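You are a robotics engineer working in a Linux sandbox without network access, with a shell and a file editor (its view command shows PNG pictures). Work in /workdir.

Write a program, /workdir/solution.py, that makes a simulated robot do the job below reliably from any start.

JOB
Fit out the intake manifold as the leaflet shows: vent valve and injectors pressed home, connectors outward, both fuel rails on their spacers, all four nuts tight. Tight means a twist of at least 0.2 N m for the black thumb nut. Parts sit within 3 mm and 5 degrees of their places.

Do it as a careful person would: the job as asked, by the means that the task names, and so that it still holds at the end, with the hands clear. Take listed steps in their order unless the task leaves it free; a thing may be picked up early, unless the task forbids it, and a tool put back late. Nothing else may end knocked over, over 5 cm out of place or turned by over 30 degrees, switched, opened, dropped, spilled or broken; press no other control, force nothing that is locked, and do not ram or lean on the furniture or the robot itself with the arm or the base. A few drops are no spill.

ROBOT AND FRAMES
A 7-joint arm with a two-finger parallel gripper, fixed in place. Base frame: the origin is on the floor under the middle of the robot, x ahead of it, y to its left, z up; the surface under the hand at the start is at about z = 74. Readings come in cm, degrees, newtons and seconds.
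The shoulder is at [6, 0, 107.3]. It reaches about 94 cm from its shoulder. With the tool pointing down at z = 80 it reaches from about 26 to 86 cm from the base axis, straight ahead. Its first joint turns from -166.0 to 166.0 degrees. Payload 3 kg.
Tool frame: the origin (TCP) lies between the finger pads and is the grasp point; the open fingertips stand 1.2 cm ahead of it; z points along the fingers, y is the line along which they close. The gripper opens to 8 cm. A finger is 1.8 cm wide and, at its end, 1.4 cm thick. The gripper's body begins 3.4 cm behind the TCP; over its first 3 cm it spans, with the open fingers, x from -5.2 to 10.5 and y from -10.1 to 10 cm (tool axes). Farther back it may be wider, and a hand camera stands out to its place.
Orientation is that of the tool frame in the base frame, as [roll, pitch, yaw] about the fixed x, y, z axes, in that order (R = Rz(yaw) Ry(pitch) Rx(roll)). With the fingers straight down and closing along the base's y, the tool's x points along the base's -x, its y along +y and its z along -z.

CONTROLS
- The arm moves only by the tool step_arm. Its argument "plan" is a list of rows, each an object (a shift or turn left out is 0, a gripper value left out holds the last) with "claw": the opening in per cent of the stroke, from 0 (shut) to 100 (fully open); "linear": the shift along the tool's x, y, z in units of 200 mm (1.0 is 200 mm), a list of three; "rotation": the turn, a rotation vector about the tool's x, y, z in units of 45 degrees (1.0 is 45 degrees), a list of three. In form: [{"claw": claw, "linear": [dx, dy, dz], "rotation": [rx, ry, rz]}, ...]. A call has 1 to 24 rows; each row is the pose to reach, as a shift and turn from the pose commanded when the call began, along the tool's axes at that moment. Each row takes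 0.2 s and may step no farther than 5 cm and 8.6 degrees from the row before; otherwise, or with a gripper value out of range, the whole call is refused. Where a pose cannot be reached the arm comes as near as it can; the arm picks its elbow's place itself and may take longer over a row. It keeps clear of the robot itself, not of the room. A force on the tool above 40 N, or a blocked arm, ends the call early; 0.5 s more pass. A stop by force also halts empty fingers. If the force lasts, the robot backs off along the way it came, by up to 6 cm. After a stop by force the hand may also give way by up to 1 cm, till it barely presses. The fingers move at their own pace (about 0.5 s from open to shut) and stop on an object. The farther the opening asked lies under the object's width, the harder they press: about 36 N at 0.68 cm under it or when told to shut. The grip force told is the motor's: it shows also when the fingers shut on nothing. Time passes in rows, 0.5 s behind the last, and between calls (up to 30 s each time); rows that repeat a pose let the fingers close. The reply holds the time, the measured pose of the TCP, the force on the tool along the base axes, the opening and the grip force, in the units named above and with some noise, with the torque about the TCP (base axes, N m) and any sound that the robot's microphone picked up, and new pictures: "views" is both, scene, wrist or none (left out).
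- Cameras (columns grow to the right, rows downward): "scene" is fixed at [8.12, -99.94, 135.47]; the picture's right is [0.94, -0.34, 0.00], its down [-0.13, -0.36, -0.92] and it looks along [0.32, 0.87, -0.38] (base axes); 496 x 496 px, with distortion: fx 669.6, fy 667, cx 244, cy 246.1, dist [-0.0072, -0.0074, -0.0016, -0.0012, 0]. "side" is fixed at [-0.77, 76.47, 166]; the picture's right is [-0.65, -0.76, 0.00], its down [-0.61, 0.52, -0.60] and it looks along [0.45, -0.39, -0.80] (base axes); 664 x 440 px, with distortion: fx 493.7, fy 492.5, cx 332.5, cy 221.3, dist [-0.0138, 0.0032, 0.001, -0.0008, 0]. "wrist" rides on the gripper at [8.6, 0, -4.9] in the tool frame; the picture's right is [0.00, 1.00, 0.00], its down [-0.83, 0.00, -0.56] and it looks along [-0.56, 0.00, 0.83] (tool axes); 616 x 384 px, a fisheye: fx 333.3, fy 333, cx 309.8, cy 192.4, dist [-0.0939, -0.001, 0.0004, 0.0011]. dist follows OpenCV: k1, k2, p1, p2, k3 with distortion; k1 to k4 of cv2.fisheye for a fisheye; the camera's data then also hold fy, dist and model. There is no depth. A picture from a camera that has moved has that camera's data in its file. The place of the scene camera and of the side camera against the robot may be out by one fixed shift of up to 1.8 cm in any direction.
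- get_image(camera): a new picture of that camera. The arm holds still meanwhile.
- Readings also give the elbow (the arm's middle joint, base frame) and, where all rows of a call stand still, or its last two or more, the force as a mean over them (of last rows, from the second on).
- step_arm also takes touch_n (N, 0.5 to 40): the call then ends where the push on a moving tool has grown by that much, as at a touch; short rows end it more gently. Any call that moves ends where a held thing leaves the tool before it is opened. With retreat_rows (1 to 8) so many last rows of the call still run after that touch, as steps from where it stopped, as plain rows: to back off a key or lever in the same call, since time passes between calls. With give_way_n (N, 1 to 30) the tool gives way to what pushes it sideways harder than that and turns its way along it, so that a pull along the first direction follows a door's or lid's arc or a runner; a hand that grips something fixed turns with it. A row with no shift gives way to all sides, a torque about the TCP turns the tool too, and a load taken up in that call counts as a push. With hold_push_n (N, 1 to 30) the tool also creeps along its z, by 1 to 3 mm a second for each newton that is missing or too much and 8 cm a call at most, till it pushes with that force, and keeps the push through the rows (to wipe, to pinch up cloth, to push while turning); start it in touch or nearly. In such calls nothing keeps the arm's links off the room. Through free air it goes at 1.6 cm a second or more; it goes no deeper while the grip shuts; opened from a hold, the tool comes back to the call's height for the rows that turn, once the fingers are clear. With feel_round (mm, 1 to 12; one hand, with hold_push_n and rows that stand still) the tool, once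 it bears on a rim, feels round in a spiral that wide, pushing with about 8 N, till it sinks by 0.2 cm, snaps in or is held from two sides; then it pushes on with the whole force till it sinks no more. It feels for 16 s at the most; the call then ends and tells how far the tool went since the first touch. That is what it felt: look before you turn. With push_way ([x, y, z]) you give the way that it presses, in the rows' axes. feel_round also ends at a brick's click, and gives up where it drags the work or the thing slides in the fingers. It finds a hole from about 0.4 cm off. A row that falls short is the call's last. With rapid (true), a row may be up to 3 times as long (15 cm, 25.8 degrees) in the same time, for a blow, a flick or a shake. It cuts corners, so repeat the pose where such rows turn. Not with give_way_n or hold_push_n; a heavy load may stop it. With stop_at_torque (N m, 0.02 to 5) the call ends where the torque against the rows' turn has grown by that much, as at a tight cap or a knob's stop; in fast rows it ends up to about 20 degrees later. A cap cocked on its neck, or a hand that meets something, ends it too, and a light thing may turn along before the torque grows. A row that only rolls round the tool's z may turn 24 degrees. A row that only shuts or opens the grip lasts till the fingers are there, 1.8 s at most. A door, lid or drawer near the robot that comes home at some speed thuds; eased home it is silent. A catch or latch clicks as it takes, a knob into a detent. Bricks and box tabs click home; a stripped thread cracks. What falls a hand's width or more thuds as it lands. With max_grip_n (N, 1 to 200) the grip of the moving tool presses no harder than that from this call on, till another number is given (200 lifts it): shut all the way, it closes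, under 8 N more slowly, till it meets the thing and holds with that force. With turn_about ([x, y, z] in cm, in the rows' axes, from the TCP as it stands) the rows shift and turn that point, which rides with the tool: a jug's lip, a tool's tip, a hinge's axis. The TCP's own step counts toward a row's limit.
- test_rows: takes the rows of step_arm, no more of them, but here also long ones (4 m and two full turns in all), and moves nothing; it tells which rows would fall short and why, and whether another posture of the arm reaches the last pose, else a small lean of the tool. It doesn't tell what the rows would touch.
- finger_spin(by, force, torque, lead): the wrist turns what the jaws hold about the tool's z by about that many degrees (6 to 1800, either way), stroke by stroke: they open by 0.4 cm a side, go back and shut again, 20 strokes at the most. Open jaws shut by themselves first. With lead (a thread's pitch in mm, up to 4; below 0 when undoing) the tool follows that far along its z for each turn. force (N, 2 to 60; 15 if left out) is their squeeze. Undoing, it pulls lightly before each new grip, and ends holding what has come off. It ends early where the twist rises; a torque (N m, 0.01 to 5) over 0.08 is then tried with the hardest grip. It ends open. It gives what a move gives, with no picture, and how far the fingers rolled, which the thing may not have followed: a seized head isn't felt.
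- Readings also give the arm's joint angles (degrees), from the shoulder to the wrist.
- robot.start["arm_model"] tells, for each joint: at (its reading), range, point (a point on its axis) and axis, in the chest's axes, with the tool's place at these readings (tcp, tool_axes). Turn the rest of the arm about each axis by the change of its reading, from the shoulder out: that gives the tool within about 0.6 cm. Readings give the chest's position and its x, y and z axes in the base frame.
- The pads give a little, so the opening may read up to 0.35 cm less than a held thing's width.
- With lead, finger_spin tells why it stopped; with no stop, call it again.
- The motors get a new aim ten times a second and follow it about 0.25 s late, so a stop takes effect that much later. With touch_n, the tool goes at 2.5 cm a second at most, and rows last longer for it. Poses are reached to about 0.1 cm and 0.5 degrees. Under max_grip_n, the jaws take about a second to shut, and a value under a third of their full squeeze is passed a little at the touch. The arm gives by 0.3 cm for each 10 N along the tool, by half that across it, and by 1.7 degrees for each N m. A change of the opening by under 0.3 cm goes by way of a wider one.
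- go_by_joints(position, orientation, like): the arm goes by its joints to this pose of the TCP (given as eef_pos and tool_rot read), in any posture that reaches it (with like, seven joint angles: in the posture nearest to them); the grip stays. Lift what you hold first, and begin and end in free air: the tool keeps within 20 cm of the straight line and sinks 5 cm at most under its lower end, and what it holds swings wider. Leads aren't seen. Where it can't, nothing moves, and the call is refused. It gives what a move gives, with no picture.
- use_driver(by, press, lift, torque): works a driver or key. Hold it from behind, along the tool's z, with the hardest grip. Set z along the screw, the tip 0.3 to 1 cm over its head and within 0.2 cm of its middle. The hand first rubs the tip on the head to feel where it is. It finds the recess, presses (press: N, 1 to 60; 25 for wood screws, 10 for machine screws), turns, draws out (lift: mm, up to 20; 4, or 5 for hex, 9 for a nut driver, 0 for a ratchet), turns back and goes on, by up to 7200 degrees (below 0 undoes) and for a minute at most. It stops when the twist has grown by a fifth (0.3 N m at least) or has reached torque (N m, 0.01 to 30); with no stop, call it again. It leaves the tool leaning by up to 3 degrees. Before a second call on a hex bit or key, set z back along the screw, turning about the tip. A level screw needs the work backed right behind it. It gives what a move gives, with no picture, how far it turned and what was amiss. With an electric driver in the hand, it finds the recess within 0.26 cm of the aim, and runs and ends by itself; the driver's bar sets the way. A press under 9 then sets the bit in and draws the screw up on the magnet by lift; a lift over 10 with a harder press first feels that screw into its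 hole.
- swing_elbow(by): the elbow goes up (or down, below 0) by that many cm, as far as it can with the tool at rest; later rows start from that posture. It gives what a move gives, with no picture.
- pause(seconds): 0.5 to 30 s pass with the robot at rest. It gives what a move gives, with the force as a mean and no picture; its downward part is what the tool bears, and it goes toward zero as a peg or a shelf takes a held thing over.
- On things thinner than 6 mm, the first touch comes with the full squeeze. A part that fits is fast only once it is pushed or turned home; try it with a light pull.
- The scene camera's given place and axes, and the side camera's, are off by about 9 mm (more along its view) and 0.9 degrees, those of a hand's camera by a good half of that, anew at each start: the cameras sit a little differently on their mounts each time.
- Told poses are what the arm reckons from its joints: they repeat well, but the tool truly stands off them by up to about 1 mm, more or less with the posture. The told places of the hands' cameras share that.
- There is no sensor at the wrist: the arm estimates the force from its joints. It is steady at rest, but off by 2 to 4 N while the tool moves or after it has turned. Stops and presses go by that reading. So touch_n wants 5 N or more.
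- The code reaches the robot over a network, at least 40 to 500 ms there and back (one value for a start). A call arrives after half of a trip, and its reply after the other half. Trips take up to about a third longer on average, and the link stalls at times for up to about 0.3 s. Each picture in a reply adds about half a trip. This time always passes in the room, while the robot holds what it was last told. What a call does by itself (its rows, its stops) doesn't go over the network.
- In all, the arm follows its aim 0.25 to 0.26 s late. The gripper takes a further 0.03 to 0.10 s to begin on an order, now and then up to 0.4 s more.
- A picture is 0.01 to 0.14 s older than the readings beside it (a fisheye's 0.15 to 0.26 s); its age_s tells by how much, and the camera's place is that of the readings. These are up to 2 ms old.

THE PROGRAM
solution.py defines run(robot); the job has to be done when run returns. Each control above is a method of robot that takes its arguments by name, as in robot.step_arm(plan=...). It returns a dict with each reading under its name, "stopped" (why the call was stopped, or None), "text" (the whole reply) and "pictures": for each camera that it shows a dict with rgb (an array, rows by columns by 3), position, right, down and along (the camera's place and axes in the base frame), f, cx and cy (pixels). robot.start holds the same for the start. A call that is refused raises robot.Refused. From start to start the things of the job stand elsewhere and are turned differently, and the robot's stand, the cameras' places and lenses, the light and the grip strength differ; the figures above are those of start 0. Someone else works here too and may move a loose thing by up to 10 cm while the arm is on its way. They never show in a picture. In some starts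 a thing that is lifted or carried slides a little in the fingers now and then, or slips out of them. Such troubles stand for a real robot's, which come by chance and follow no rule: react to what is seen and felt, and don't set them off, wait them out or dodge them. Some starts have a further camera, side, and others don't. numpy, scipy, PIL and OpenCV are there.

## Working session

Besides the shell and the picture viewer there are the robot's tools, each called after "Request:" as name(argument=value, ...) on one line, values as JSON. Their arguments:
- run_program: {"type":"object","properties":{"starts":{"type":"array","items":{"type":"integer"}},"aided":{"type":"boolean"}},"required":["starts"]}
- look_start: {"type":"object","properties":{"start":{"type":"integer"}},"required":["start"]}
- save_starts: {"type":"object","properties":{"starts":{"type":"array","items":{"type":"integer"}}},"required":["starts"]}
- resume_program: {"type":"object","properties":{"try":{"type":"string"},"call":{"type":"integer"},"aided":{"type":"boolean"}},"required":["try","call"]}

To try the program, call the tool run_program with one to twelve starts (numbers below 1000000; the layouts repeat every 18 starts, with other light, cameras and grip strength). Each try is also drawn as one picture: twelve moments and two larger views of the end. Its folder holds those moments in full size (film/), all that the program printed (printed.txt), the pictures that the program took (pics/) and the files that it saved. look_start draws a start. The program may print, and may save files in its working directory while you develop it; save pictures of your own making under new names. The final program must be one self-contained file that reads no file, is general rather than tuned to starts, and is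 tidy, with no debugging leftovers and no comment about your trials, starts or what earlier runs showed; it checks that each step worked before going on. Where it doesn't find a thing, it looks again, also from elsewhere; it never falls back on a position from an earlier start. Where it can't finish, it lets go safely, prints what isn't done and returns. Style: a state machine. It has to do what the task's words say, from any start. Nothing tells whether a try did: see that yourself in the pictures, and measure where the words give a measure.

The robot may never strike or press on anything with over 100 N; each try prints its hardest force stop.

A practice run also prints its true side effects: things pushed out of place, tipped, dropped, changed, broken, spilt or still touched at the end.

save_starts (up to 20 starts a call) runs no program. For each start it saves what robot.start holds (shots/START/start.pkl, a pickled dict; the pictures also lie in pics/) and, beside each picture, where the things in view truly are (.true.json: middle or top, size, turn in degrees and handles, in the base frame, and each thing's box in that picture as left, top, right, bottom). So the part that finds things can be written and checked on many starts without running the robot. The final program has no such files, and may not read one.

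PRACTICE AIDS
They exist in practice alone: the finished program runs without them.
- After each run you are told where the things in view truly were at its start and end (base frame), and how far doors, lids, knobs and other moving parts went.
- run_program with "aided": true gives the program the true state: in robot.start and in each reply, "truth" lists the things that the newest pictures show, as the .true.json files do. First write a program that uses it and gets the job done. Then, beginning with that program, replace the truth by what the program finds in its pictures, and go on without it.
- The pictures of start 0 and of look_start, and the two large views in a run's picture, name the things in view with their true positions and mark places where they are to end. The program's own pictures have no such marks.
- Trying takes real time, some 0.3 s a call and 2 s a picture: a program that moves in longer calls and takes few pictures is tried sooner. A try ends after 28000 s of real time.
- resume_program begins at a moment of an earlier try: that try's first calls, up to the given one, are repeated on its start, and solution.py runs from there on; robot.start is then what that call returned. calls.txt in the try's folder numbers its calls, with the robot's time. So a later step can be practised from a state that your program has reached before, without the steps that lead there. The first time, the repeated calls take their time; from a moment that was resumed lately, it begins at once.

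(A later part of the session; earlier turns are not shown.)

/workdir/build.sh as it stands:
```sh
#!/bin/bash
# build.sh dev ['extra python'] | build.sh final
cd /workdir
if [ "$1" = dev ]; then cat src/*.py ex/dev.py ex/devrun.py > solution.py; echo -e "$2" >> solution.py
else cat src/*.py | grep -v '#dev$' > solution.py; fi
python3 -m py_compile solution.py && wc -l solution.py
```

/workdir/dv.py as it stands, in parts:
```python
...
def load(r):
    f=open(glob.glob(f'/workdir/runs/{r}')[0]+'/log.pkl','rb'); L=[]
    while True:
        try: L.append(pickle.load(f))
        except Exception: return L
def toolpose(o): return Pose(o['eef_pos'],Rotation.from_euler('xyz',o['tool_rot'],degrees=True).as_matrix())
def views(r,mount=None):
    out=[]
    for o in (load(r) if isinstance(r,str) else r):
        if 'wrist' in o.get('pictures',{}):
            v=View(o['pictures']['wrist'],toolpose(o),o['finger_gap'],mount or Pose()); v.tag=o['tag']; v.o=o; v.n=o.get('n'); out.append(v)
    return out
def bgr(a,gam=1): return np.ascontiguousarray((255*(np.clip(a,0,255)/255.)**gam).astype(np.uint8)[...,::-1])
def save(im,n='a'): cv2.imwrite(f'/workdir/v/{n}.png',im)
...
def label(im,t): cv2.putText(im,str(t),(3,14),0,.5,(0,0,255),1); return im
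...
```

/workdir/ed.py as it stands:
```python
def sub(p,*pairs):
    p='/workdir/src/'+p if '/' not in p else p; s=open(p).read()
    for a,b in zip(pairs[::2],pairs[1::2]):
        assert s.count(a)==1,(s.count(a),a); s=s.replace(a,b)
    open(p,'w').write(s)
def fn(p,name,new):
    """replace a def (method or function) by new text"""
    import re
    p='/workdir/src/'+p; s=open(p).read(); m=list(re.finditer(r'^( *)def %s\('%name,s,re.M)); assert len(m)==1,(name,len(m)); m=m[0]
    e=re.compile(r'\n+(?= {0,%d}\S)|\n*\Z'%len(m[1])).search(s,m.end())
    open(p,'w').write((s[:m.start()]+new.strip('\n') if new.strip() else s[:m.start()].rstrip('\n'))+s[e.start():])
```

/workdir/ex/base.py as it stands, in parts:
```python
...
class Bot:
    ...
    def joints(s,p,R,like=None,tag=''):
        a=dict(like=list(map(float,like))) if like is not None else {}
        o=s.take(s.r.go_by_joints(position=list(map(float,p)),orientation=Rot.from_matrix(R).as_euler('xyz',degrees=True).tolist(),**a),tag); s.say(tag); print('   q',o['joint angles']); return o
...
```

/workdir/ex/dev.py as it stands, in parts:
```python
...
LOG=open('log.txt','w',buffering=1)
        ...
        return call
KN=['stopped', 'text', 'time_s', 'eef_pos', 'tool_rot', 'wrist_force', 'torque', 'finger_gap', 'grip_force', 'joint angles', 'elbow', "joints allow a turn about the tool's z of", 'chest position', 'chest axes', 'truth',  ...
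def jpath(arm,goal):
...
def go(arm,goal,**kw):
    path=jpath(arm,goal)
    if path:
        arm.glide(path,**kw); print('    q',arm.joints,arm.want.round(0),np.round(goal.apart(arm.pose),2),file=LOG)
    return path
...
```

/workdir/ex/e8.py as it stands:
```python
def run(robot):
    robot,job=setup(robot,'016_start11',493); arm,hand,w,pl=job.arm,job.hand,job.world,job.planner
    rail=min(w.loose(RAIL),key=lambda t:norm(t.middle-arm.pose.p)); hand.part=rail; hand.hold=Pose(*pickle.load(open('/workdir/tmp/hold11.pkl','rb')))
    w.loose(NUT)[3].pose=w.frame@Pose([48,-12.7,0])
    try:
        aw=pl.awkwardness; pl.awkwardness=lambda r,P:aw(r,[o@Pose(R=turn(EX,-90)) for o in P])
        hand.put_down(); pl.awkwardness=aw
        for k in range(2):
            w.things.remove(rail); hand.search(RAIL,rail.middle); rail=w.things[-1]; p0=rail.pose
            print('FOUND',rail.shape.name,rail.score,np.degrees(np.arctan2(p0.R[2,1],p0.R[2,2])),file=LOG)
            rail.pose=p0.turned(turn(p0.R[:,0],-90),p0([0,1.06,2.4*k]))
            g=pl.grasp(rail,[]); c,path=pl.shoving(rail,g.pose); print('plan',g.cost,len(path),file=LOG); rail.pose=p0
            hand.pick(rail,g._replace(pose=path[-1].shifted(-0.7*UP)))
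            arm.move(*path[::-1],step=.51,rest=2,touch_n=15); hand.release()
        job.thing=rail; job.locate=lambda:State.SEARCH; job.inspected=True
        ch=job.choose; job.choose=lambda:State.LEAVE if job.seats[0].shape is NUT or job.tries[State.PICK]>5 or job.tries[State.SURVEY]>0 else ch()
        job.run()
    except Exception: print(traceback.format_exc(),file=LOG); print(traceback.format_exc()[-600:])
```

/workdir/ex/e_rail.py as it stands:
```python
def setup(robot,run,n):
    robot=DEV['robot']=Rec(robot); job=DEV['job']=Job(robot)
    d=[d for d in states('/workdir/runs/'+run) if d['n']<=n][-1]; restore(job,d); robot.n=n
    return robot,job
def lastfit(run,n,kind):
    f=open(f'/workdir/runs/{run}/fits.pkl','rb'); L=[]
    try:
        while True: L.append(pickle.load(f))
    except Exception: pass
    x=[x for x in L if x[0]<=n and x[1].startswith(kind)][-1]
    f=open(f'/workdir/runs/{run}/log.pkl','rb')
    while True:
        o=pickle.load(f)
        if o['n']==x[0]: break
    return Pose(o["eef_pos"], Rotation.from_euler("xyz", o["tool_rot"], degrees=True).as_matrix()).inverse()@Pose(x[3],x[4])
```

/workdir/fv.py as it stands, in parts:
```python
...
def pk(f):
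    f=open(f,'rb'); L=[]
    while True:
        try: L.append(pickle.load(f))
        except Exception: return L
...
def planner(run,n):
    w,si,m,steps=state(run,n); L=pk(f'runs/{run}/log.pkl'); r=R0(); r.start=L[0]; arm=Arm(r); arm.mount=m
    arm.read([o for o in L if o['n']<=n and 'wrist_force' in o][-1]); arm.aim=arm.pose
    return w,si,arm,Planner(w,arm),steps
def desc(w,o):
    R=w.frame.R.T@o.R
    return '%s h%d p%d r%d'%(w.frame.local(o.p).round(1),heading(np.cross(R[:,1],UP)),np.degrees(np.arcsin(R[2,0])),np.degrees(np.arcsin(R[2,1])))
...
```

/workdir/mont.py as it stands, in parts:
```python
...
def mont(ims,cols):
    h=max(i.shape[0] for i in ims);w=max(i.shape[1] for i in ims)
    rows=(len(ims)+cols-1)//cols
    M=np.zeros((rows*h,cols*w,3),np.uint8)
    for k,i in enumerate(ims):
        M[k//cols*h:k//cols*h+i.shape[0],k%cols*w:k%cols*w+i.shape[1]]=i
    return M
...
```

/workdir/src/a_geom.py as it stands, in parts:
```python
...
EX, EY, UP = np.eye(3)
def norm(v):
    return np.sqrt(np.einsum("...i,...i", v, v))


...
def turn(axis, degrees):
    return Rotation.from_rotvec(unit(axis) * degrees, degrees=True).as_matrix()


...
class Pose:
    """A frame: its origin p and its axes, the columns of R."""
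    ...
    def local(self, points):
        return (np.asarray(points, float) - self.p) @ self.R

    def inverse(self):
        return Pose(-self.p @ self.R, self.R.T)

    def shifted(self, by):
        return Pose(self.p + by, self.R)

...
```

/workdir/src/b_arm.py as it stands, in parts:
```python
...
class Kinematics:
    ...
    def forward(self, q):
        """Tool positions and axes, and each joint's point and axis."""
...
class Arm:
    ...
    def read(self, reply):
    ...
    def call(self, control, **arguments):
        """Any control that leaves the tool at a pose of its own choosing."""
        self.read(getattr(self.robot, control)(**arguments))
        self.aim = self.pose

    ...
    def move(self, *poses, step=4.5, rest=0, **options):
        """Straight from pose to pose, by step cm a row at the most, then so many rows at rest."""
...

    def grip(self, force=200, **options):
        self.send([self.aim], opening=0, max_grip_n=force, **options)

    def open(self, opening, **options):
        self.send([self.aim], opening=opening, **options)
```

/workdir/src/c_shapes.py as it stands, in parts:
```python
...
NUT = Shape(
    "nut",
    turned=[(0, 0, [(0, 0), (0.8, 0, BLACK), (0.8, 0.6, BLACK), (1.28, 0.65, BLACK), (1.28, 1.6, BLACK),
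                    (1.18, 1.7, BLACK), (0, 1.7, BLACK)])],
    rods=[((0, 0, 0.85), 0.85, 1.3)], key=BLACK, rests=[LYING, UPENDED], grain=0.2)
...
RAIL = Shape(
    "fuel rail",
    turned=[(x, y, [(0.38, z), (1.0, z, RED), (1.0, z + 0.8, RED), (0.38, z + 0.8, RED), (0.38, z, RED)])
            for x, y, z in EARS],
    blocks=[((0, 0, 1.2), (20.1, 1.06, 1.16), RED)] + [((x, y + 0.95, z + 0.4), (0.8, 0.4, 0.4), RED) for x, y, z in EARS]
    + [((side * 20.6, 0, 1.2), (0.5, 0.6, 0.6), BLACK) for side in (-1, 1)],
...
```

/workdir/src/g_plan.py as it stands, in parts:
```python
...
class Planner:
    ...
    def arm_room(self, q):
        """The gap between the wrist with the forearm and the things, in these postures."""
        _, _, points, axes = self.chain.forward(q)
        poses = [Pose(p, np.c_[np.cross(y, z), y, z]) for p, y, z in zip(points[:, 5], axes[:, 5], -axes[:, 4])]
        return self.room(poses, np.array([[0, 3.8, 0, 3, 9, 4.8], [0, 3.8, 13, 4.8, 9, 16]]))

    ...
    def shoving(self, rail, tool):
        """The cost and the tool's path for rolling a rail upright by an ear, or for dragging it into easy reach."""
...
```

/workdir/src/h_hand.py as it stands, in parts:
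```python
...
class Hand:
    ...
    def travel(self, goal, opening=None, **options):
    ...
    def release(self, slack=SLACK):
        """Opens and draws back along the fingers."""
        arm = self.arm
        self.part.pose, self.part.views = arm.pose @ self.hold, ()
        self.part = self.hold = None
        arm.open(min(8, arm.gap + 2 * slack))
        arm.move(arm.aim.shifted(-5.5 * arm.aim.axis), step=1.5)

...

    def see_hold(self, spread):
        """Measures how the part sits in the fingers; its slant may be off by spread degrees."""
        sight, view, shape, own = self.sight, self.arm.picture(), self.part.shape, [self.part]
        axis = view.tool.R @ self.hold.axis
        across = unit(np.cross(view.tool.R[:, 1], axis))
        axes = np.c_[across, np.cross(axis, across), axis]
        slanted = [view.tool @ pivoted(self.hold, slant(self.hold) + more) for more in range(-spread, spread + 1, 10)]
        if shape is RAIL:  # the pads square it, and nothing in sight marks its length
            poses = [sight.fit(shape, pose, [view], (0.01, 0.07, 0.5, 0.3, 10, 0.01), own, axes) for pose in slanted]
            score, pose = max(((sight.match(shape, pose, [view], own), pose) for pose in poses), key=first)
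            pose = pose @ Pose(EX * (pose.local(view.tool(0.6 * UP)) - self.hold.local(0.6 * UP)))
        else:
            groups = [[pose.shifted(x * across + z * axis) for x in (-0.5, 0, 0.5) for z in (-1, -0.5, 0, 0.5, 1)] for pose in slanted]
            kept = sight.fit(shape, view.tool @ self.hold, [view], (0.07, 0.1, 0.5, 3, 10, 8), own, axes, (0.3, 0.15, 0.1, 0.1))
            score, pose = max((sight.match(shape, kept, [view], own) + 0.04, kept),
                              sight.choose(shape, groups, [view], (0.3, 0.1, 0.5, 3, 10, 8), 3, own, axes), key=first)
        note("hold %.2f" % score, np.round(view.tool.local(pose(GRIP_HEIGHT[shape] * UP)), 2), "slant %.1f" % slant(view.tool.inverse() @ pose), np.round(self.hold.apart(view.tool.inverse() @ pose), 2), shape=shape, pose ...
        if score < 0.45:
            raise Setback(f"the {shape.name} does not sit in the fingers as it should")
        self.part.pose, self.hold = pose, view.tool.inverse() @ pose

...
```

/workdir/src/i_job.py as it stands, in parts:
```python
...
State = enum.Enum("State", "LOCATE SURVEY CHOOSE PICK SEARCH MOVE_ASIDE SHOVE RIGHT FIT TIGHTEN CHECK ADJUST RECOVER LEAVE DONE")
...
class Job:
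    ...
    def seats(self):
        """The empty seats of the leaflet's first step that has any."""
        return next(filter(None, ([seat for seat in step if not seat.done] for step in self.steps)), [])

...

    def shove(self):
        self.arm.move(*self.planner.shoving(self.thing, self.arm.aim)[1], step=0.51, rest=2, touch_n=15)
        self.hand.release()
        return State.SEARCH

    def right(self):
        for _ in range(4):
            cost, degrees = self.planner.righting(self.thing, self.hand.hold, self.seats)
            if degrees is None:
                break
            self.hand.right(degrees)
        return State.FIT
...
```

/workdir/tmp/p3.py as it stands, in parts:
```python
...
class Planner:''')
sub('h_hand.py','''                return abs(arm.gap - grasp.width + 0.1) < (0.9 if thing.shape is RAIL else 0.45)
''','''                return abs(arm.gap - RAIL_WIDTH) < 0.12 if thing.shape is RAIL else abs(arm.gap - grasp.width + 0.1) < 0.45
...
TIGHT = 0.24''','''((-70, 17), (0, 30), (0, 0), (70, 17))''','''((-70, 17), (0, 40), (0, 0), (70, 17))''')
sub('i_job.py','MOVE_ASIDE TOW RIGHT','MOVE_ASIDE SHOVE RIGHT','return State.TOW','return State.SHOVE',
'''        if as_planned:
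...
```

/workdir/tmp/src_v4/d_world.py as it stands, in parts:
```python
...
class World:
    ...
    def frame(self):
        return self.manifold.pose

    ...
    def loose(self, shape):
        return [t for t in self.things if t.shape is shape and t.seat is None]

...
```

```bash
cd /workdir; python3 ls.py 024_start11 0:9999 n | cut -c1-180
```

```text
FOUND fuel rail .8088736103632107 -.00013862626273652875
plan 8.584090952994387 17
FOUND fuel rail .8154390620173949 -90.00012995993195
plan 9.037151583463586 17
== LOCATE fuel rail t=1446
== SEARCH fuel rail t=1446
== CHOOSE fuel rail t=1464
== PICK fuel rail t=1464
confirm 3 .73 [.04 .07] at [59.1 6.6 1.2] t180 TRUE [-.01 .07 .11] t180 y-45.0/135
grasp c9.0 w2.0/3.4 False [60.4 -4.6 1.6] h179 p-9 r0
== SHOVE fuel rail t=1522
== SEARCH fuel rail t=1530
== CHOOSE fuel rail t=1548
== PICK fuel rail t=1548
confirm 3 .75 [.13 .14] at [56.8 6.8 2.2] t90 TRUE [.02 .05 .16] t90 y-44.0/136
grasp c8.3 w2.0/3.4 False [57.7 -4.4 3.9] h-179 p-19 r0
== SHOVE fuel rail t=1573
== SEARCH fuel rail t=1580
== CHOOSE fuel rail t=1598
== PICK fuel rail t=1598
confirm 3 .71 [.02 .03] at [52.6 6.9 1.2] t0 TRUE [.01 -.04 .13] t0 y-43.0/137
grasp c0.4 w2.1/3.6 True [53.8 7. 1.6] h91 p9 r0
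== RIGHT fuel rail t=1619
== FIT fuel rail t=1619
placing c0.3 [. -10.2 10.4] [-. -10.2 12.] h0 p9 r0
hold .64 [-.01 .06 -.06] slant -10.4 [.07 .43] at [-.1 -8.9 14.9] t0 TRUE [.04 -.06 .14] t0 y-135.0/45
line up [.04 .05 -.01] [.1 .43]
line err [.06 -.03 .05] [.2 -.04 -.06]
hold .63 [-.01 .07 -.06] slant -10.5 [.01 .04] at [-. -9. 13.4] t0 TRUE [.05 -.12 .2] t0 y-135.0/45
circled [[-.04, .03, 1.82], [-.04, -.15, 1.83]]
hold .63 [-.01 .06 -.06] slant -10.6 [.02 .08] at [-. -8.9 13.3] t0 TRUE [-.01 -.12 .16] t0 y-135.0/45
levelled [[-.04, -.12, 1.71], [-.04, -.14, 1.69]] [-1.33 .34 -3.83]
felt
home True [-.08 -.13 -.01]
== CHECK fuel rail t=1651
check .85 [-. -.01 -.19] [-.8 -. .1] at [. -9. 11.4] t1 TRUE [.06 .01 -.02] t0 y-135.0/45
== CHOOSE fuel rail t=1666
== LEAVE fuel rail t=1666
```

```bash
cd /workdir && python3 ls.py 024_start11 0:9999 v | grep -n -i -B3 -A2 "row [0-9]" | cut -c1-200; python3 ls.py 024_start11 562:575 v | grep '#' | cut -c1-200
```

```text
69-  #545 15 {touch_n: 7} p=[9.19 -56.74 78.07] F=[-.2 -.9 1.4] gap=3.37/0
70-  #546 1 {max_grip_n: 200} p=[9.17 -56.73 78.08] F=[-.7 -.5 1.3] gap=1.98/40
71-== SHOVE fuel rail t=1573
72:  #547 19 {touch_n: 15} p=[12.25 -53.44 78.29] F=[-.9 1.1 -4.8] gap=1.95/39 row 18: the force on the tool passed its limit at 40 N (the {the forearm leant on something up
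73-  #548 1 p=[12.43 -53.48 78.42] F=[-.7 1.5 -2.0] gap=2.87/0 {the forearm leant on something up to 29 N: hardest press of base trunk or arm so far: 44 N stops so far: 1 th
74:  #549 4 p=[12.48 -53.41 78.59] F=[-1.8 1.0 -3.0] gap=2.87/0 row 2: the arm was blocked (forearm on something outside); {the forearm leant on something up to 29 N: hardest
75-== SEARCH fuel rail t=1580
76-  #550 24 p=[19.04 -59.76 103.81] F=[-2.6 -1.7 .5] gap=7.95/0 {the forearm leant on something up to 7 N: hardest press of base trunk or arm so far: 44 N stops so far: 2 t
--
107-  #569 4P {touch_n: 18} p=[45.92 -11.91 87.79] F=[-1.2 .2 -4.0] gap=2.18/38 {hardest press of base trunk or arm so far: 44 N stops so far: 2 the hardest at 40 N}
108-hold .63 [-.01 .06 -.06] slant -10.6 [.02 .08] at [-. -8.9 13.3] t0 TRUE [-.01 -.12 .16] t0 y-135.0/45
109-levelled [[-.04, -.12, 1.71], [-.04, -.14, 1.69]] [-1.33 .34 -3.83]
110:  #570 12 {touch_n: 8} p=[45.89 -11.91 86.84] F=[-.6 -.6 -2.0] gap=2.18/39 row 9: TOUCH aske {hardest press of base trunk or arm so far: 44 N stops so far: 2 the hardest
111-  #571 4 {hold_push_n: 8 feel_round: 4 push_way: [-.1839513506127202 -1.249000902703301e-16 .9829353491495542]} p=[45.77 -11.92 86.07] F=[-1.8 .8 -.8] gap=2.18/39 row 
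112-felt
  #562 4 p=[19.92 -62.0 78.67] F=[-.1 .8 -6.0] gap=2.18/39 {hardest press of base trunk or arm so far: 44 N stops so far: 2 the hardest at 40 N}
  #563 24 p=[45.94 -26.25 92.34] F=[-.8 -.2 -3.4] gap=2.18/39 {hardest press of base trunk or arm so far: 44 N stops so far: 2 the hardest at 40 N}
  #564 13 p=[45.94 -11.97 90.88] F=[-.7 .4 -2.0] gap=2.18/39 {hardest press of base trunk or arm so far: 44 N stops so far: 2 the hardest at 40 N}
  #565 5P p=[45.95 -11.9 89.36] F=[-1.1 -.1 -2.1] gap=2.18/38 {hardest press of base trunk or arm so far: 44 N stops so far: 2 the hardest at 40 N}
  #566 3 p=[45.91 -11.82 88.93] F=[-.4 -.2 -1.9] gap=2.18/39 {hardest press of base trunk or arm so far: 44 N stops so far: 2 the hardest at 40 N}
  #567 3 p=[45.91 -11.82 88.93] F=[-.4 -.1 -2.0] gap=2.18/39 {hardest press of base trunk or arm so far: 44 N stops so far: 2 the hardest at 40 N}
  #568 24P {touch_n: 18} p=[45.87 -11.84 87.91] F=[-1.0 .2 -5.3] gap=2.18/39 {hardest press of base trunk or arm so far: 44 N stops so far: 2 the hardest at 40 N}
  #569 4P {touch_n: 18} p=[45.92 -11.91 87.79] F=[-1.2 .2 -4.0] gap=2.18/38 {hardest press of base trunk or arm so far: 44 N stops so far: 2 the hardest at 40 N}
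  #570 12 {touch_n: 8} p=[45.89 -11.91 86.84] F=[-.6 -.6 -2.0] gap=2.18/39 row 9: TOUCH aske {hardest press of base trunk or arm so far: 44 N stops so far: 2 the hardest
  #571 4 {hold_push_n: 8 feel_round: 4 push_way: [-.1839513506127202 -1.249000902703301e-16 .9829353491495542]} p=[45.77 -11.92 86.07] F=[-1.8 .8 -.8] gap=2.18/39 row 
  #572 1 p=[45.79 -11.93 86.08] F=[-.3 .4 .4] gap=3.10/0 {hardest press of base trunk or arm so far: 44 N stops so far: 2 the hardest at 40 N}
  #573 4 p=[45.12 -12.55 91.52] F=[-.2 .8 -.1] gap=3.10/0 {hardest press of base trunk or arm so far: 44 N stops so far: 2 the hardest at 40 N}
  #574 go_by_joints p=[35.02 -18.5 97.84] F=[1.3 2.6 .1] gap=3.10/0 {hardest press of base trunk or arm so far: 44 N stops so far: 2 the hardest at 40 N}
  #575 5P p=[34.91 -18.55 97.87] F=[.8 2.4 .2] gap=7.99/0 {hardest press of base trunk or arm so far: 44 N stops so far: 2 the hardest at 40 N}
```

```bash
cd /workdir && cat > tmp/q9.py <<'EOF'
from fv import *
w,si,arm,pl,steps=planner('016_start11',493)
for o in pk('runs/024_start11/log.pkl'):
    if o['n'] in (534,535,546,547,548,549) and 'wrist_force' in o:
        q=np.array(o['joint angles']); q2,_=pl.chain.inverse([toolpose(o)]); pts=pl.chain.forward(q)[2][0]
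        print(o['n'],desc(w,toolpose(o)),q,q2.round(),pl.arm_room(q),w.frame.local(pts[[3,5,6]]).round().tolist())
V=views('024_start11'); save(mont([label(bgr(v.rgb,.8),v.n) for v in V if v.n in (539,540,541,542)],2))
EOF
python3 tmp/q9.py
```

```text
534 [55.9 -4.6  4. ] h-179 p69 r0 [  1.6  90.6 -61.2 134.3   7.5  -1.7 -76.3] [[ -52.   39.  -19.  126. -104.   53.  -13.]] [-2.54] [[2.0, -20.0, 29.0], [37.0, -13.0, 13.0], [46.0, -5.0, 7.0]]
535 [51.  -4.7  6.1] h179 p69 r0 [ 10.8  87.1 -61.3 139.6  12.    3.2 -79.6] [[ -49.   33.  -17.  132. -100.   57.  -15.]] [-1.95] [[-2.0, -23.0, 31.0], [32.0, -13.0, 15.0], [42.0, -5.0, 10.0]]
546 [57.6 -4.4  3.9] h-179 p-19 r0 [ -51.5   47.8  -42.5  106.8   51.6   63.6 -168.8] [[ -93.   37.    3.  110.   16.   49. -148.]] [2.] [[28.0, -20.0, 50.0], [57.0, -6.0, 26.0], [61.0, -4.0, 13.0]]
547 [53.1 -4.6  4.1] h179 p53 r0 [  -1.4   78.   -53.8  131.2   64.4    2.  -137.3] [[-55.  33. -20. 129. -98.  37. -22.]] [-2.62] [[3.0, -19.0, 35.0], [33.0, -10.0, 11.0], [45.0, -5.0, 10.0]]
548 [53.  -4.4  4.3] h179 p53 r-1 [  -1.7   77.4  -53.3  131.2   64.9    0.6 -137.5] [[-54.  32. -20. 129. -99.  37. -21.]] [-2.71] [[3.0, -19.0, 35.0], [32.0, -10.0, 11.0], [45.0, -4.0, 10.0]]
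549 [52.9 -4.4  4.4] h179 p54 r-1 [  -1.4   77.4  -53.5  131.5   64.9    0.7 -137.1] [[-54.  32. -20. 129. -99.  38. -21.]] [-2.61] [[3.0, -19.0, 35.0], [32.0, -11.0, 11.0], [45.0, -5.0, 10.0]]
```

View /workdir/v/a.png

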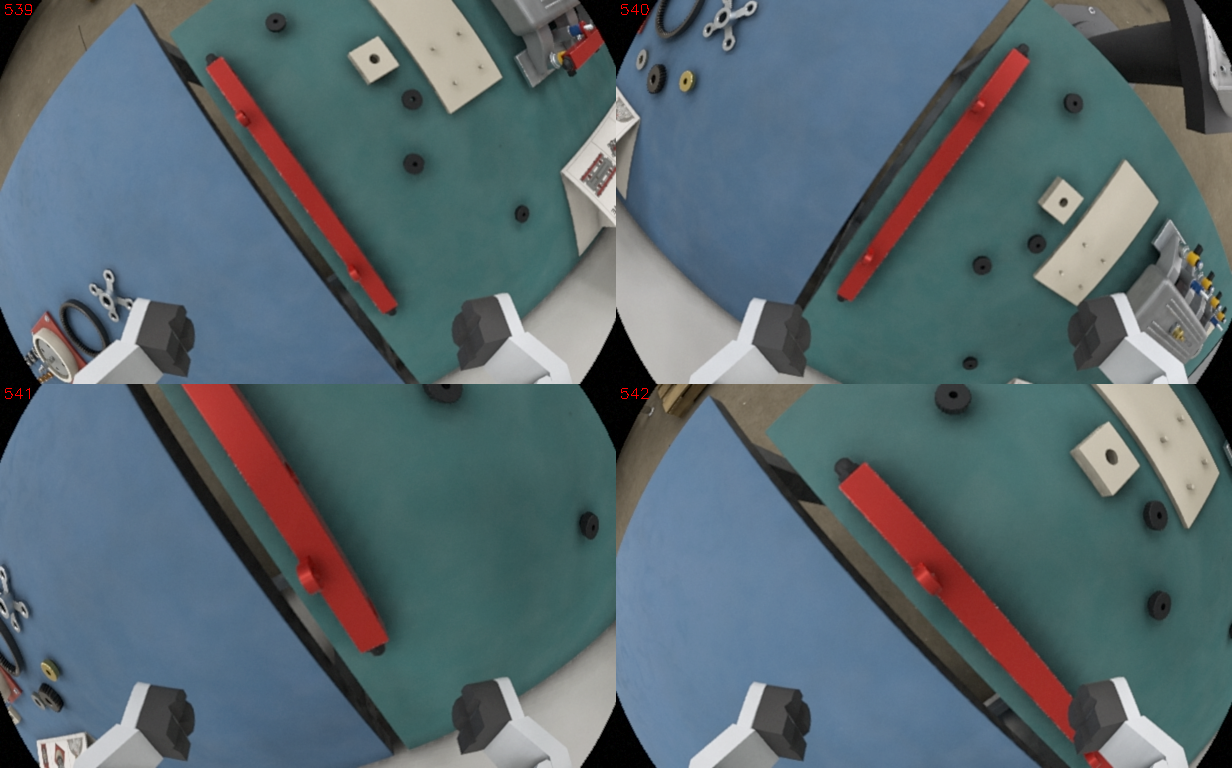

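```bash
cd /workdir && grep -l "leant" runs/01[56]*/log.txt; cat > tmp/q9.py <<'EOF'
from fv import *
for d in sorted(glob.glob('runs/01[56]*')):
    run=d[5:]; L=[o for o in pk(d+'/log.pkl') if 'wrist_force' in o]
    w,si,arm,pl,steps=planner(run,L[len(L)//2]['n'])
    q=np.array([o['joint angles'] for o in L]); g=pl.arm_room(q); k=g.argmin()
    print(run,'min %.1f'%g.min(),L[k]['n'],L[k]['tag'],desc(w,toolpose(L[k])),q[k].round(),'q3 max',abs(q[:,2]).max(), (g<1).sum())
EOF
python3 tmp/q9.py
```

```text
015_start1 min 1.7 160 PICK [33.8  1.7  1.9] h164 p19 r-1 [ 15.  40.   2. 111. -43.  30. -65.] q3 max 42.1 0
015_start13 min 2.0 0 start [ -7.4 -13.   37.1] h90 p0 r0 [  9. -44.  -5. 152.  -4.  72.   6.] q3 max 134.4 0
015_start14 min 2.0 0 start [ 11.4 -14.2  36.6] h45 p0 r0 [  3. -22.   1. 136.   0.  66.   4.] q3 max 53.4 0
015_start15 min 2.0 0 start [-42.9  -3.1  31.5] h89 p0 r0 [ 26. -12.   2. 134.   0.  58.  27.] q3 max 73.4 0
015_start16 min 2.0 0 start [ -1.8 -23.5  39.3] h45 p0 r0 [  7. -39.   2. 145.   2.  73.   8.] q3 max 66.7 0
015_start17 min 2.0 0 start [ 32.6 -10.9  35.7] h90 p0 r0 [ 10. -28. -45. 134. -21.  68. -23.] q3 max 54.7 0
015_start7 min 2.0 0 start [-4.5 -7.1 33.5] h44 p0 r0 [ 66. -12.   0. 131.   0.  61.  66.] q3 max 52.1 0
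015_start8 min 2.0 0 start [-39.2   3.4  36.4] h45 p0 r0 [ 62.  -4.   2. 118.   0.  66.  64.] q3 max 53.7 0
016_start0 min 2.0 0 start [17.7 -6.2 32.1] h89 p0 r0 [  8. -27.   1. 147.   0.  60.   9.] q3 max 142.4 0
016_start10 min 1.7 418 PICK [50.7  0.1  2.4] h-149 p40 r0 [ -55.   80.   -1.   49.  -12.   11. -164.] q3 max 72.6 0
016_start11 min 2.0 0 start [40.8 -2.9 38.5] h134 p0 r0 [-68. -13.  -2. 124.  -1.  68. -70.] q3 max 100.8 0
016_start12 min 2.0 0 start [-25.7 -14.2  32.9] h45 p0 r0 [ 77. -25.   4. 144.   2.  60.  80.] q3 max 51.1 0
016_start3 min 2.0 0 start [  8.7 -21.1  31.9] h135 p0 r0 [-92. -28.  -2. 148.  -1.  59. -93.] q3 max 65.4 0
016_start4 min 2.0 0 start [ 11.8 -21.9  37.2] h45 p0 r0 [ 12. -37.   1. 147.   1.  70.  12.] q3 max 64.7 0
016_start6 min 2.0 0 start [-25.9 -11.3  30.6] h90 p0 r0 [ 59. -13.   0. 137.   0.  56.  59.] q3 max 64.4 0
016_start9 min 2.0 0 start [-22.3  -9.   32.3] h44 p0 r0 [ 64. -15.   1. 137.   0.  59.  65.] q3 max 61.4 0
```

```bash
cd /workdir && python3 - <<'EOF'
from ed import *
fn('i_job.py','shove','''
    def shove(self):
        self.hand.shove()
        return State.SEARCH
''')
sub('h_hand.py','''    def see_hold(self, spread):''','''    def shove(self):
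        """Rolls or drags the held rail, stretch by stretch so that the elbow can be kept up, and lets it go."""
        arm, path = self.arm, self.planner.shoving(self.part, self.arm.aim)[1]
        for stretch in (path[k:k + 4] for k in range(0, len(path), 4)):
            arm.raise_elbow()
            clear = self.planner.arm_room(arm.chain.inverse(stretch, arm.joints)[0]).min() > 0.3
            if not (clear and arm.move(*stretch, step=0.7, rest=1, touch_n=15)):
                break
        self.release()

    def see_hold(self, spread):''')
sub('b_arm.py','''    def grip(self''','''    def raise_elbow(self):
        if abs(self.joints[2]) > 25:
            with contextlib.suppress(self.robot.Refused):
                self.call("swing_elbow", by=12)

    def grip(self''')
s=open('/workdir/ex/e8.py').read()
s=s.replace("for k in range(2):","for k in range(1):").replace("job.seats[0].shape is NUT or job.tries[State.PICK]>5","job.tries[State.PICK]>0")
open('/workdir/ex/e8.py','w').write(s)
s=open('/workdir/ex/dev.py').read()
s=s.replace("'mean force']","'mean force','stops so far','hardest press of base, trunk or arm so far']")
open('/workdir/ex/dev.py','w').write(s)
EOF
./build.sh dev "$(cat ex/e_rail.py ex/e8.py)"
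```

```text
2312 solution.py
```

Request:
resume_program(try="016_start11", call=493, aided=true)

```text
start 11: the program ran to its end; ended at 1477 s after 43 calls; force stops 0; side effects: none; picture: runs/025_start11/film.png
truly, at the start (base frame, cm): rail spacer middle [39.6, -36.1, 75.5], turned -109.0 degrees; rail spacer middle [36.7, -13.1, 75.5], turned 47.0 degrees; rail spacer middle [19.3, -25.8, 75.5], turned 23.0 degrees; rail spacer middle [29.8, -38.0, 76.3], turned -115.0 degrees; fuel rail middle [86.5, -16.2, 75.2], turned 48.0 degrees; fuel rail middle [48.1, -51.8, 75.2], turned -134.0 degrees; fuel injector middle [84.3, 16.0, 74.9], turned -77.0 degrees; fuel injector middle [61.9, 15.8, 74.9], turned 13.0 degrees; fuel injector middle [88.5, 6.9, 74.9], turned -67.0 degrees; fuel injector middle [65.5, -0.3, 77.3], turned -69.0 degrees; fuel injector middle [59.6, 8.3, 75.5], turned 162.0 degrees; fuel injector middle [49.6, -1.0, 74.9], turned 175.0 degrees; fuel injector middle [81.2, -8.2, 74.9], turned -52.0 degrees; fuel injector middle [76.6, 21.5, 74.9], turned 39.0 degrees; black thumb nut middle [29.8, -58.2, 74.8], turned 67.0 degrees; black thumb nut middle [10.1, -44.0, 74.8], turned -132.0 degrees
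truly, at the end (base frame, cm): rail spacer middle [39.5, -21.5, 84.5], turned -92.0 degrees; rail spacer middle [50.7, -32.5, 84.5], turned -78.0 degrees; rail spacer middle [66.5, -16.7, 84.5], turned 62.0 degrees; rail spacer middle [55.4, -5.6, 84.5], turned -69.0 degrees; fuel rail middle [21.1, -60.4, 75.2], turned -47.0 degrees; fuel rail middle [59.4, -25.5, 85.6], turned 45.0 degrees; fuel injector middle [56.9, -30.8, 82.3], turned 46.0 degrees; fuel injector middle [48.9, -38.8, 82.3], turned 42.0 degrees; fuel injector middle [49.2, -7.3, 82.3], turned -137.0 degrees; fuel injector middle [64.8, -22.9, 82.3], turned 44.0 degrees; fuel injector middle [41.3, -15.3, 82.3], turned -134.0 degrees; fuel injector middle [57.1, 0.6, 82.3], turned -137.0 degrees; fuel injector middle [72.7, -15.0, 82.3], turned 45.0 degrees; fuel injector middle [33.4, -23.1, 82.3], turned -137.0 degrees; black thumb nut middle [29.8, -58.2, 74.8], turned 67.0 degrees; black thumb nut middle [10.1, -44.0, 74.8], turned -132.0 degrees
Not done: 1 x fuel rail, 4 x nut
```

```bash
cd /workdir; python3 ls.py 025_start11 0:9999 v | sed -n '/== PICK/,/== SEARCH/p' | cut -c1-200; python3 - <<'EOF'
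from fv import *
w,si,arm,pl,steps=planner('016_start11',493)
for o in pk('runs/025_start11/log.pkl'):
    if o['tag']=='SHOVE': q=np.array(o['joint angles']); print(o['n'],o['call'],desc(w,toolpose(o)),q,pl.arm_room(q),o['elbow'])
EOF
```

```text
== PICK fuel rail t=1417
  #515 13P p=[25.56 -69.57 90.46] F=[-1.8 -1.8 3.2] gap=7.99/0
  #516 9P p=[10.56 -57.95 90.24] F=[-.9 -1.4 2.8] gap=7.99/0
  #517 go_by_joints p=[24.01 -73.28 90.31] F=[.3 .2 1.3] gap=7.99/0
  #518 6P p=[24.06 -73.17 84.65] F=[.1 -.5 1.8] gap=3.37/0
confirm 3 .73 [.24 .28] at [55.6 6.4 2.2] t90 TRUE [-.05 -.23 .19] t90 y-45.0/134
grasp c8.5 w2.0/3.4 False [56.5 17.6 3.9] h179 p-19 r0
  #519 4 p=[23.76 -73.11 84.64] F=[.3 -.9 1.3] gap=3.37/0
  #520 15 {touch_n: 7} p=[25.49 -71.5 78.06] F=[-1.7 .3 -.9] gap=3.37/0
  #521 1 {max_grip_n: 200} p=[25.47 -71.51 78.08] F=[-1.6 .0 -.5] gap=1.98/39
== SHOVE fuel rail t=1443
  #522 5 {touch_n: 15} p=[26.33 -70.71 78.66] F=[.6 .0 -2.8] gap=1.98/39
  #523 5 {touch_n: 15} p=[27.41 -69.64 78.73] F=[-1.1 .2 -2.0] gap=1.98/39
  #524 5 {touch_n: 15} p=[28.49 -68.65 78.28] F=[1.5 1.2 -2.2] gap=1.98/39
  #525 swing_elbow {by: 12} p=[28.49 -68.65 78.25] F=[1.2 2.0 -2.8] gap=1.98/39 {out of reach approached as far as the arm can: row 1}
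  #526 5 {touch_n: 15} p=[29.26 -67.78 77.39] F=[1.3 -2.0 -3.4] gap=1.98/40
  #527 swing_elbow {by: 12} p=[29.2 -67.79 77.39] F=[.9 -1.8 -.9] gap=1.98/39 {out of reach approached as far as the arm can: row 1}
  #528 2 {touch_n: 15} p=[29.53 -67.59 77.09] F=[.1 -.3 -2.2] gap=1.98/39
  #529 1 p=[29.54 -67.6 77.2] F=[.7 -.3 -.7] gap=2.87/0
  #530 4 p=[32.95 -64.18 79.84] F=[.4 -1.0 -.2] gap=2.87/0
== SEARCH fuel rail t=1456
522 step_arm [55.4 17.6  4.5] h179 p-4 r0 [ -73.    56.2   -2.4   73.8    7.8   52.3 -123.4] [2.] [14.68, -29.61, 117.99]
523 step_arm [53.9 17.6  4.6] h179 p14 r0 [ -59.    52.2  -14.5   86.5   -4.    36.5 -108.6] [2.] [19.57, -26.7, 120.41]
524 step_arm [52.4 17.7  4.1] h179 p34 r0 [-41.   56.6 -31.9  91.7 -16.5  29.1 -88. ] [2.] [26.02, -23.11, 118.92]
525 swing_elbow [52.4 17.7  4.1] h179 p34 r0 [-52.   52.6 -19.   90.3 -35.2  33.1 -77.6] [2.] [22.19, -25.21, 120.31]
526 step_arm [51.2 17.6  3.2] h179 p54 r0 [-36.1  60.3 -33.6  90.2 -47.6  36.1 -56.8] [2.] [28.21, -21.92, 116.98]
527 swing_elbow [51.3 17.6  3.2] h179 p55 r0 [-47.2  56.  -19.3  88.6 -62.7  43.8 -50.9] [2.] [24.7, -24.28, 118.51]
528 step_arm [50.9 17.7  2.9] h179 p59 r0 [-44.4  58.  -21.2  87.7 -64.7  46.6 -47.5] [2.] [25.99, -23.71, 117.5]
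529 step_arm [50.9 17.7  3.1] h179 p59 r0 [-44.4  57.9 -21.2  87.8 -64.7  46.6 -47.5] [2.] [26.01, -23.7, 117.59]
530 step_arm [46.1 17.7  5.7] h179 p59 r0 [-41.1  52.3 -19.   92.6 -64.6  50.9 -46.8] [2.] [26.7, -21.58, 120.41]
```

```bash
cd /workdir && cat > ex/e9.py <<'EOF'
def run(robot):
    robot,job=setup(robot,'016_start11',493); arm,hand,w,pl=job.arm,job.hand,job.world,job.planner
    rail=min(w.loose(RAIL),key=lambda t:norm(t.middle-arm.pose.p)); hand.part=rail; hand.hold=Pose(*pickle.load(open('/workdir/tmp/hold11.pkl','rb')))
    w.loose(NUT)[3].pose=w.frame@Pose([48,-12.7,0])
    try:
        goal=w.frame@Pose(DROP[:3],turn(UP,180+DROP[3]))@hand.hold.inverse()
        hand.travel(goal,rest=1); arm.open(3.5); arm.move(arm.aim.shifted(3*UP)); arm.grip()
        job.thing=rail; job.bound_for=job.seats; job.locate=lambda:State.RECOVER; job.inspected=True
        ch=job.choose
        def choose():
            job.inspected=True
            return State.LEAVE if job.seats[0].shape is NUT or job.tries[State.PICK]>5 or job.tries[State.SURVEY]>0 else ch()
        job.choose=choose
        job.run()
    except Exception: print(traceback.format_exc(),file=LOG); print(traceback.format_exc()[-600:])
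EOF
./build.sh dev "$(cat ex/e_rail.py ex/e9.py; echo; echo 'DROP=[-6,-2,16.5,8]')"
```

```text
2311 solution.py
```

Request:
resume_program(try="016_start11", call=493, aided=true)

```text
start 11: the program ran to its end; ended at 1439 s after 33 calls; force stops 0; side effects: none; picture: runs/026_start11/film.png
truly, at the start (base frame, cm): rail spacer middle [39.6, -36.1, 75.5], turned -109.0 degrees; rail spacer middle [36.7, -13.1, 75.5], turned 47.0 degrees; rail spacer middle [19.3, -25.8, 75.5], turned 23.0 degrees; rail spacer middle [29.8, -38.0, 76.3], turned -115.0 degrees; fuel rail middle [86.5, -16.2, 75.2], turned 48.0 degrees; fuel rail middle [48.1, -51.8, 75.2], turned -134.0 degrees; fuel injector middle [84.3, 16.0, 74.9], turned -77.0 degrees; fuel injector middle [61.9, 15.8, 74.9], turned 13.0 degrees; fuel injector middle [88.5, 6.9, 74.9], turned -67.0 degrees; fuel injector middle [65.5, -0.3, 77.3], turned -69.0 degrees; fuel injector middle [59.6, 8.3, 75.5], turned 162.0 degrees; fuel injector middle [49.6, -1.0, 74.9], turned 175.0 degrees; fuel injector middle [81.2, -8.2, 74.9], turned -52.0 degrees; fuel injector middle [76.6, 21.5, 74.9], turned 39.0 degrees; black thumb nut middle [29.8, -58.2, 74.8], turned 67.0 degrees; black thumb nut middle [10.1, -44.0, 74.8], turned -132.0 degrees
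truly, at the end (base frame, cm): rail spacer middle [39.5, -21.5, 84.5], turned -92.0 degrees; rail spacer middle [50.7, -32.5, 84.5], turned -78.0 degrees; rail spacer middle [66.5, -16.7, 84.5], turned 62.0 degrees; rail spacer middle [55.4, -5.6, 84.5], turned -69.0 degrees; fuel rail middle [46.6, -12.7, 85.6], turned -135.0 degrees; fuel rail middle [59.4, -25.5, 85.6], turned 45.0 degrees; fuel injector middle [56.9, -30.8, 82.3], turned 46.0 degrees; fuel injector middle [48.9, -38.8, 82.3], turned 42.0 degrees; fuel injector middle [49.2, -7.3, 82.3], turned -137.0 degrees; fuel injector middle [64.8, -22.9, 82.3], turned 44.0 degrees; fuel injector middle [41.3, -15.3, 82.3], turned -134.0 degrees; fuel injector middle [57.1, 0.6, 82.3], turned -137.0 degrees; fuel injector middle [72.7, -15.0, 82.3], turned 45.0 degrees; fuel injector middle [33.4, -23.1, 82.3], turned -137.0 degrees; black thumb nut middle [29.8, -58.2, 74.8], turned 67.0 degrees; black thumb nut middle [10.1, -44.0, 74.8], turned -132.0 degrees
Not done: 4 x nut
```

```bash
cd /workdir; python3 ls.py 026_start11 0:9999 n | cut -c1-160 | head -50
```

```text
== LOCATE fuel rail t=1357
== RECOVER fuel rail t=1357
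== SEARCH fuel rail t=1360
== CHOOSE fuel rail t=1374
== PICK fuel rail t=1374
confirm 3 .78 [.16 1.12] at [-6.3 1.8 10.4] t1 TRUE [-.01 .01 .05] t0 y-123.0/57
grasp c0.0 w2.1/3.6 True [-6.1 .7 10.8] h-168 p0 r0
== RIGHT fuel rail t=1395
== FIT fuel rail t=1395
placing c0.0 [. -10.2 10.4] [-.2 -10.2 12.1] h179 p0 r0
hold .70 [.16 .02 .03] slant -.0 [.04 .52] at [-.1 -8.9 14.8] t1 TRUE [.03 .01 .08] t1 y-135.0/45
line up [-.09 -.02 -.01] [.11 .52]
line err [.12 .1 .01] [.44 -.15 .14]
hold .70 [.16 .02 .02] slant -.1 [.01 .03] at [-.1 -9.1 13.4] t0 TRUE [.02 .04 .13] t0 y-135.0/45
circled [[.2, .0, 1.68], [.2, -.05, 1.86]]
hold .70 [.16 .01 .03] slant -.1 [.01 .05] at [-.1 -9. 13.3] t1 TRUE [.03 .05 .08] t1 y-135.0/45
levelled [[.21, -.02, 1.58], [.21, -.07, 1.85]] [-6.05 -3.51 -1.78]
felt
home True [.07 .08 -.07]
== CHECK fuel rail t=1423
check .85 [.04 -.01 -.22] [-.6 -. .1] at [-. -9. 11.4] t1 TRUE [.09 -.02 -.06] t0 y-135.0/45
== CHOOSE fuel rail t=1436
== LEAVE fuel rail t=1436
```

```bash
cd /workdir && ./build.sh dev "$(cat ex/e_rail.py ex/e9.py; echo; echo 'DROP=[-8,6,17.5,-4]')"
```

```text
2311 solution.py
```

Request:
resume_program(try="016_start11", call=493, aided=true)

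```text
start 11: the program ran to its end; ended at 1347 s after 0 calls; force stops 0; side effects: im rail is still touched; picture: runs/027_start11/film.png
truly, at the start (base frame, cm): rail spacer middle [39.6, -36.1, 75.5], turned -109.0 degrees; rail spacer middle [36.7, -13.1, 75.5], turned 47.0 degrees; rail spacer middle [19.3, -25.8, 75.5], turned 23.0 degrees; rail spacer middle [29.8, -38.0, 76.3], turned -115.0 degrees; fuel rail middle [86.5, -16.2, 75.2], turned 48.0 degrees; fuel rail middle [48.1, -51.8, 75.2], turned -134.0 degrees; fuel injector middle [84.3, 16.0, 74.9], turned -77.0 degrees; fuel injector middle [61.9, 15.8, 74.9], turned 13.0 degrees; fuel injector middle [88.5, 6.9, 74.9], turned -67.0 degrees; fuel injector middle [65.5, -0.3, 77.3], turned -69.0 degrees; fuel injector middle [59.6, 8.3, 75.5], turned 162.0 degrees; fuel injector middle [49.6, -1.0, 74.9], turned 175.0 degrees; fuel injector middle [81.2, -8.2, 74.9], turned -52.0 degrees; fuel injector middle [76.6, 21.5, 74.9], turned 39.0 degrees; black thumb nut middle [29.8, -58.2, 74.8], turned 67.0 degrees; black thumb nut middle [10.1, -44.0, 74.8], turned -132.0 degrees
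truly, at the end (base frame, cm): rail spacer middle [39.5, -21.5, 84.5], turned -92.0 degrees; rail spacer middle [50.7, -32.5, 84.5], turned -78.0 degrees; rail spacer middle [66.5, -16.7, 84.5], turned 62.0 degrees; rail spacer middle [55.4, -5.6, 84.5], turned -69.0 degrees; fuel rail middle [46.4, -12.7, 88.2], turned -135.0 degrees; fuel rail middle [59.4, -25.5, 85.6], turned 45.0 degrees; fuel injector middle [56.9, -30.8, 82.3], turned 46.0 degrees; fuel injector middle [48.9, -38.8, 82.3], turned 42.0 degrees; fuel injector middle [49.2, -7.3, 82.3], turned -137.0 degrees; fuel injector middle [64.8, -22.9, 82.3], turned 44.0 degrees; fuel injector middle [41.3, -15.3, 82.3], turned -134.0 degrees; fuel injector middle [57.1, 0.6, 82.3], turned -137.0 degrees; fuel injector middle [72.7, -15.0, 82.3], turned 45.0 degrees; fuel injector middle [33.4, -23.1, 82.3], turned -137.0 degrees; black thumb nut middle [29.8, -58.2, 74.8], turned 67.0 degrees; black thumb nut middle [10.1, -44.0, 74.8], turned -132.0 degrees
Traceback (most recent call last):
  File "solution.py", line 2301, in run
    hand.travel(goal,rest=1); arm.open(3.5); arm.move(arm.aim.shifted(3*UP)); arm.grip()
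    ~~~~~~~~~~~^^^^^^^^^^^^^
  File "solution.py", line 1657, in travel
    path = self.planner.route(goal, opening or self.arm.gap, self.part, self.hold)
  File "solution.py", line 1315, in route
    raise Setback("out of reach")
<run_path>.Setback: out of reach
```

```bash
cd /workdir; python3 ls.py 027_start11 0:9999 n | cut -c1-160 | head -50
```

```text
Traceback (most recent call last):
 File "solution.py", line 2301, in run
 hand.travel(goal,rest=1); arm.open(3.5); arm.move(arm.aim.shifted(3*UP)); arm.grip()
 ~~~~~~~~~~~^^^^^^^^^^^^^
 File "solution.py", line 1657, in travel
 path = self.planner.route(goal, opening or self.arm.gap, self.part, self.hold)
 File "solution.py", line 1315, in route
 raise Setback("out of reach")
<run_path>.Setback: out of reach
```

```bash
cd /workdir && ./build.sh dev "STOP=lambda job:job.tries[State.RECOVER]>5 or job.tries[State.SURVEY]>2 or job.tries[State.PICK]>10"; cp -r src tmp/src_v5
```

```text
2280 solution.py
```

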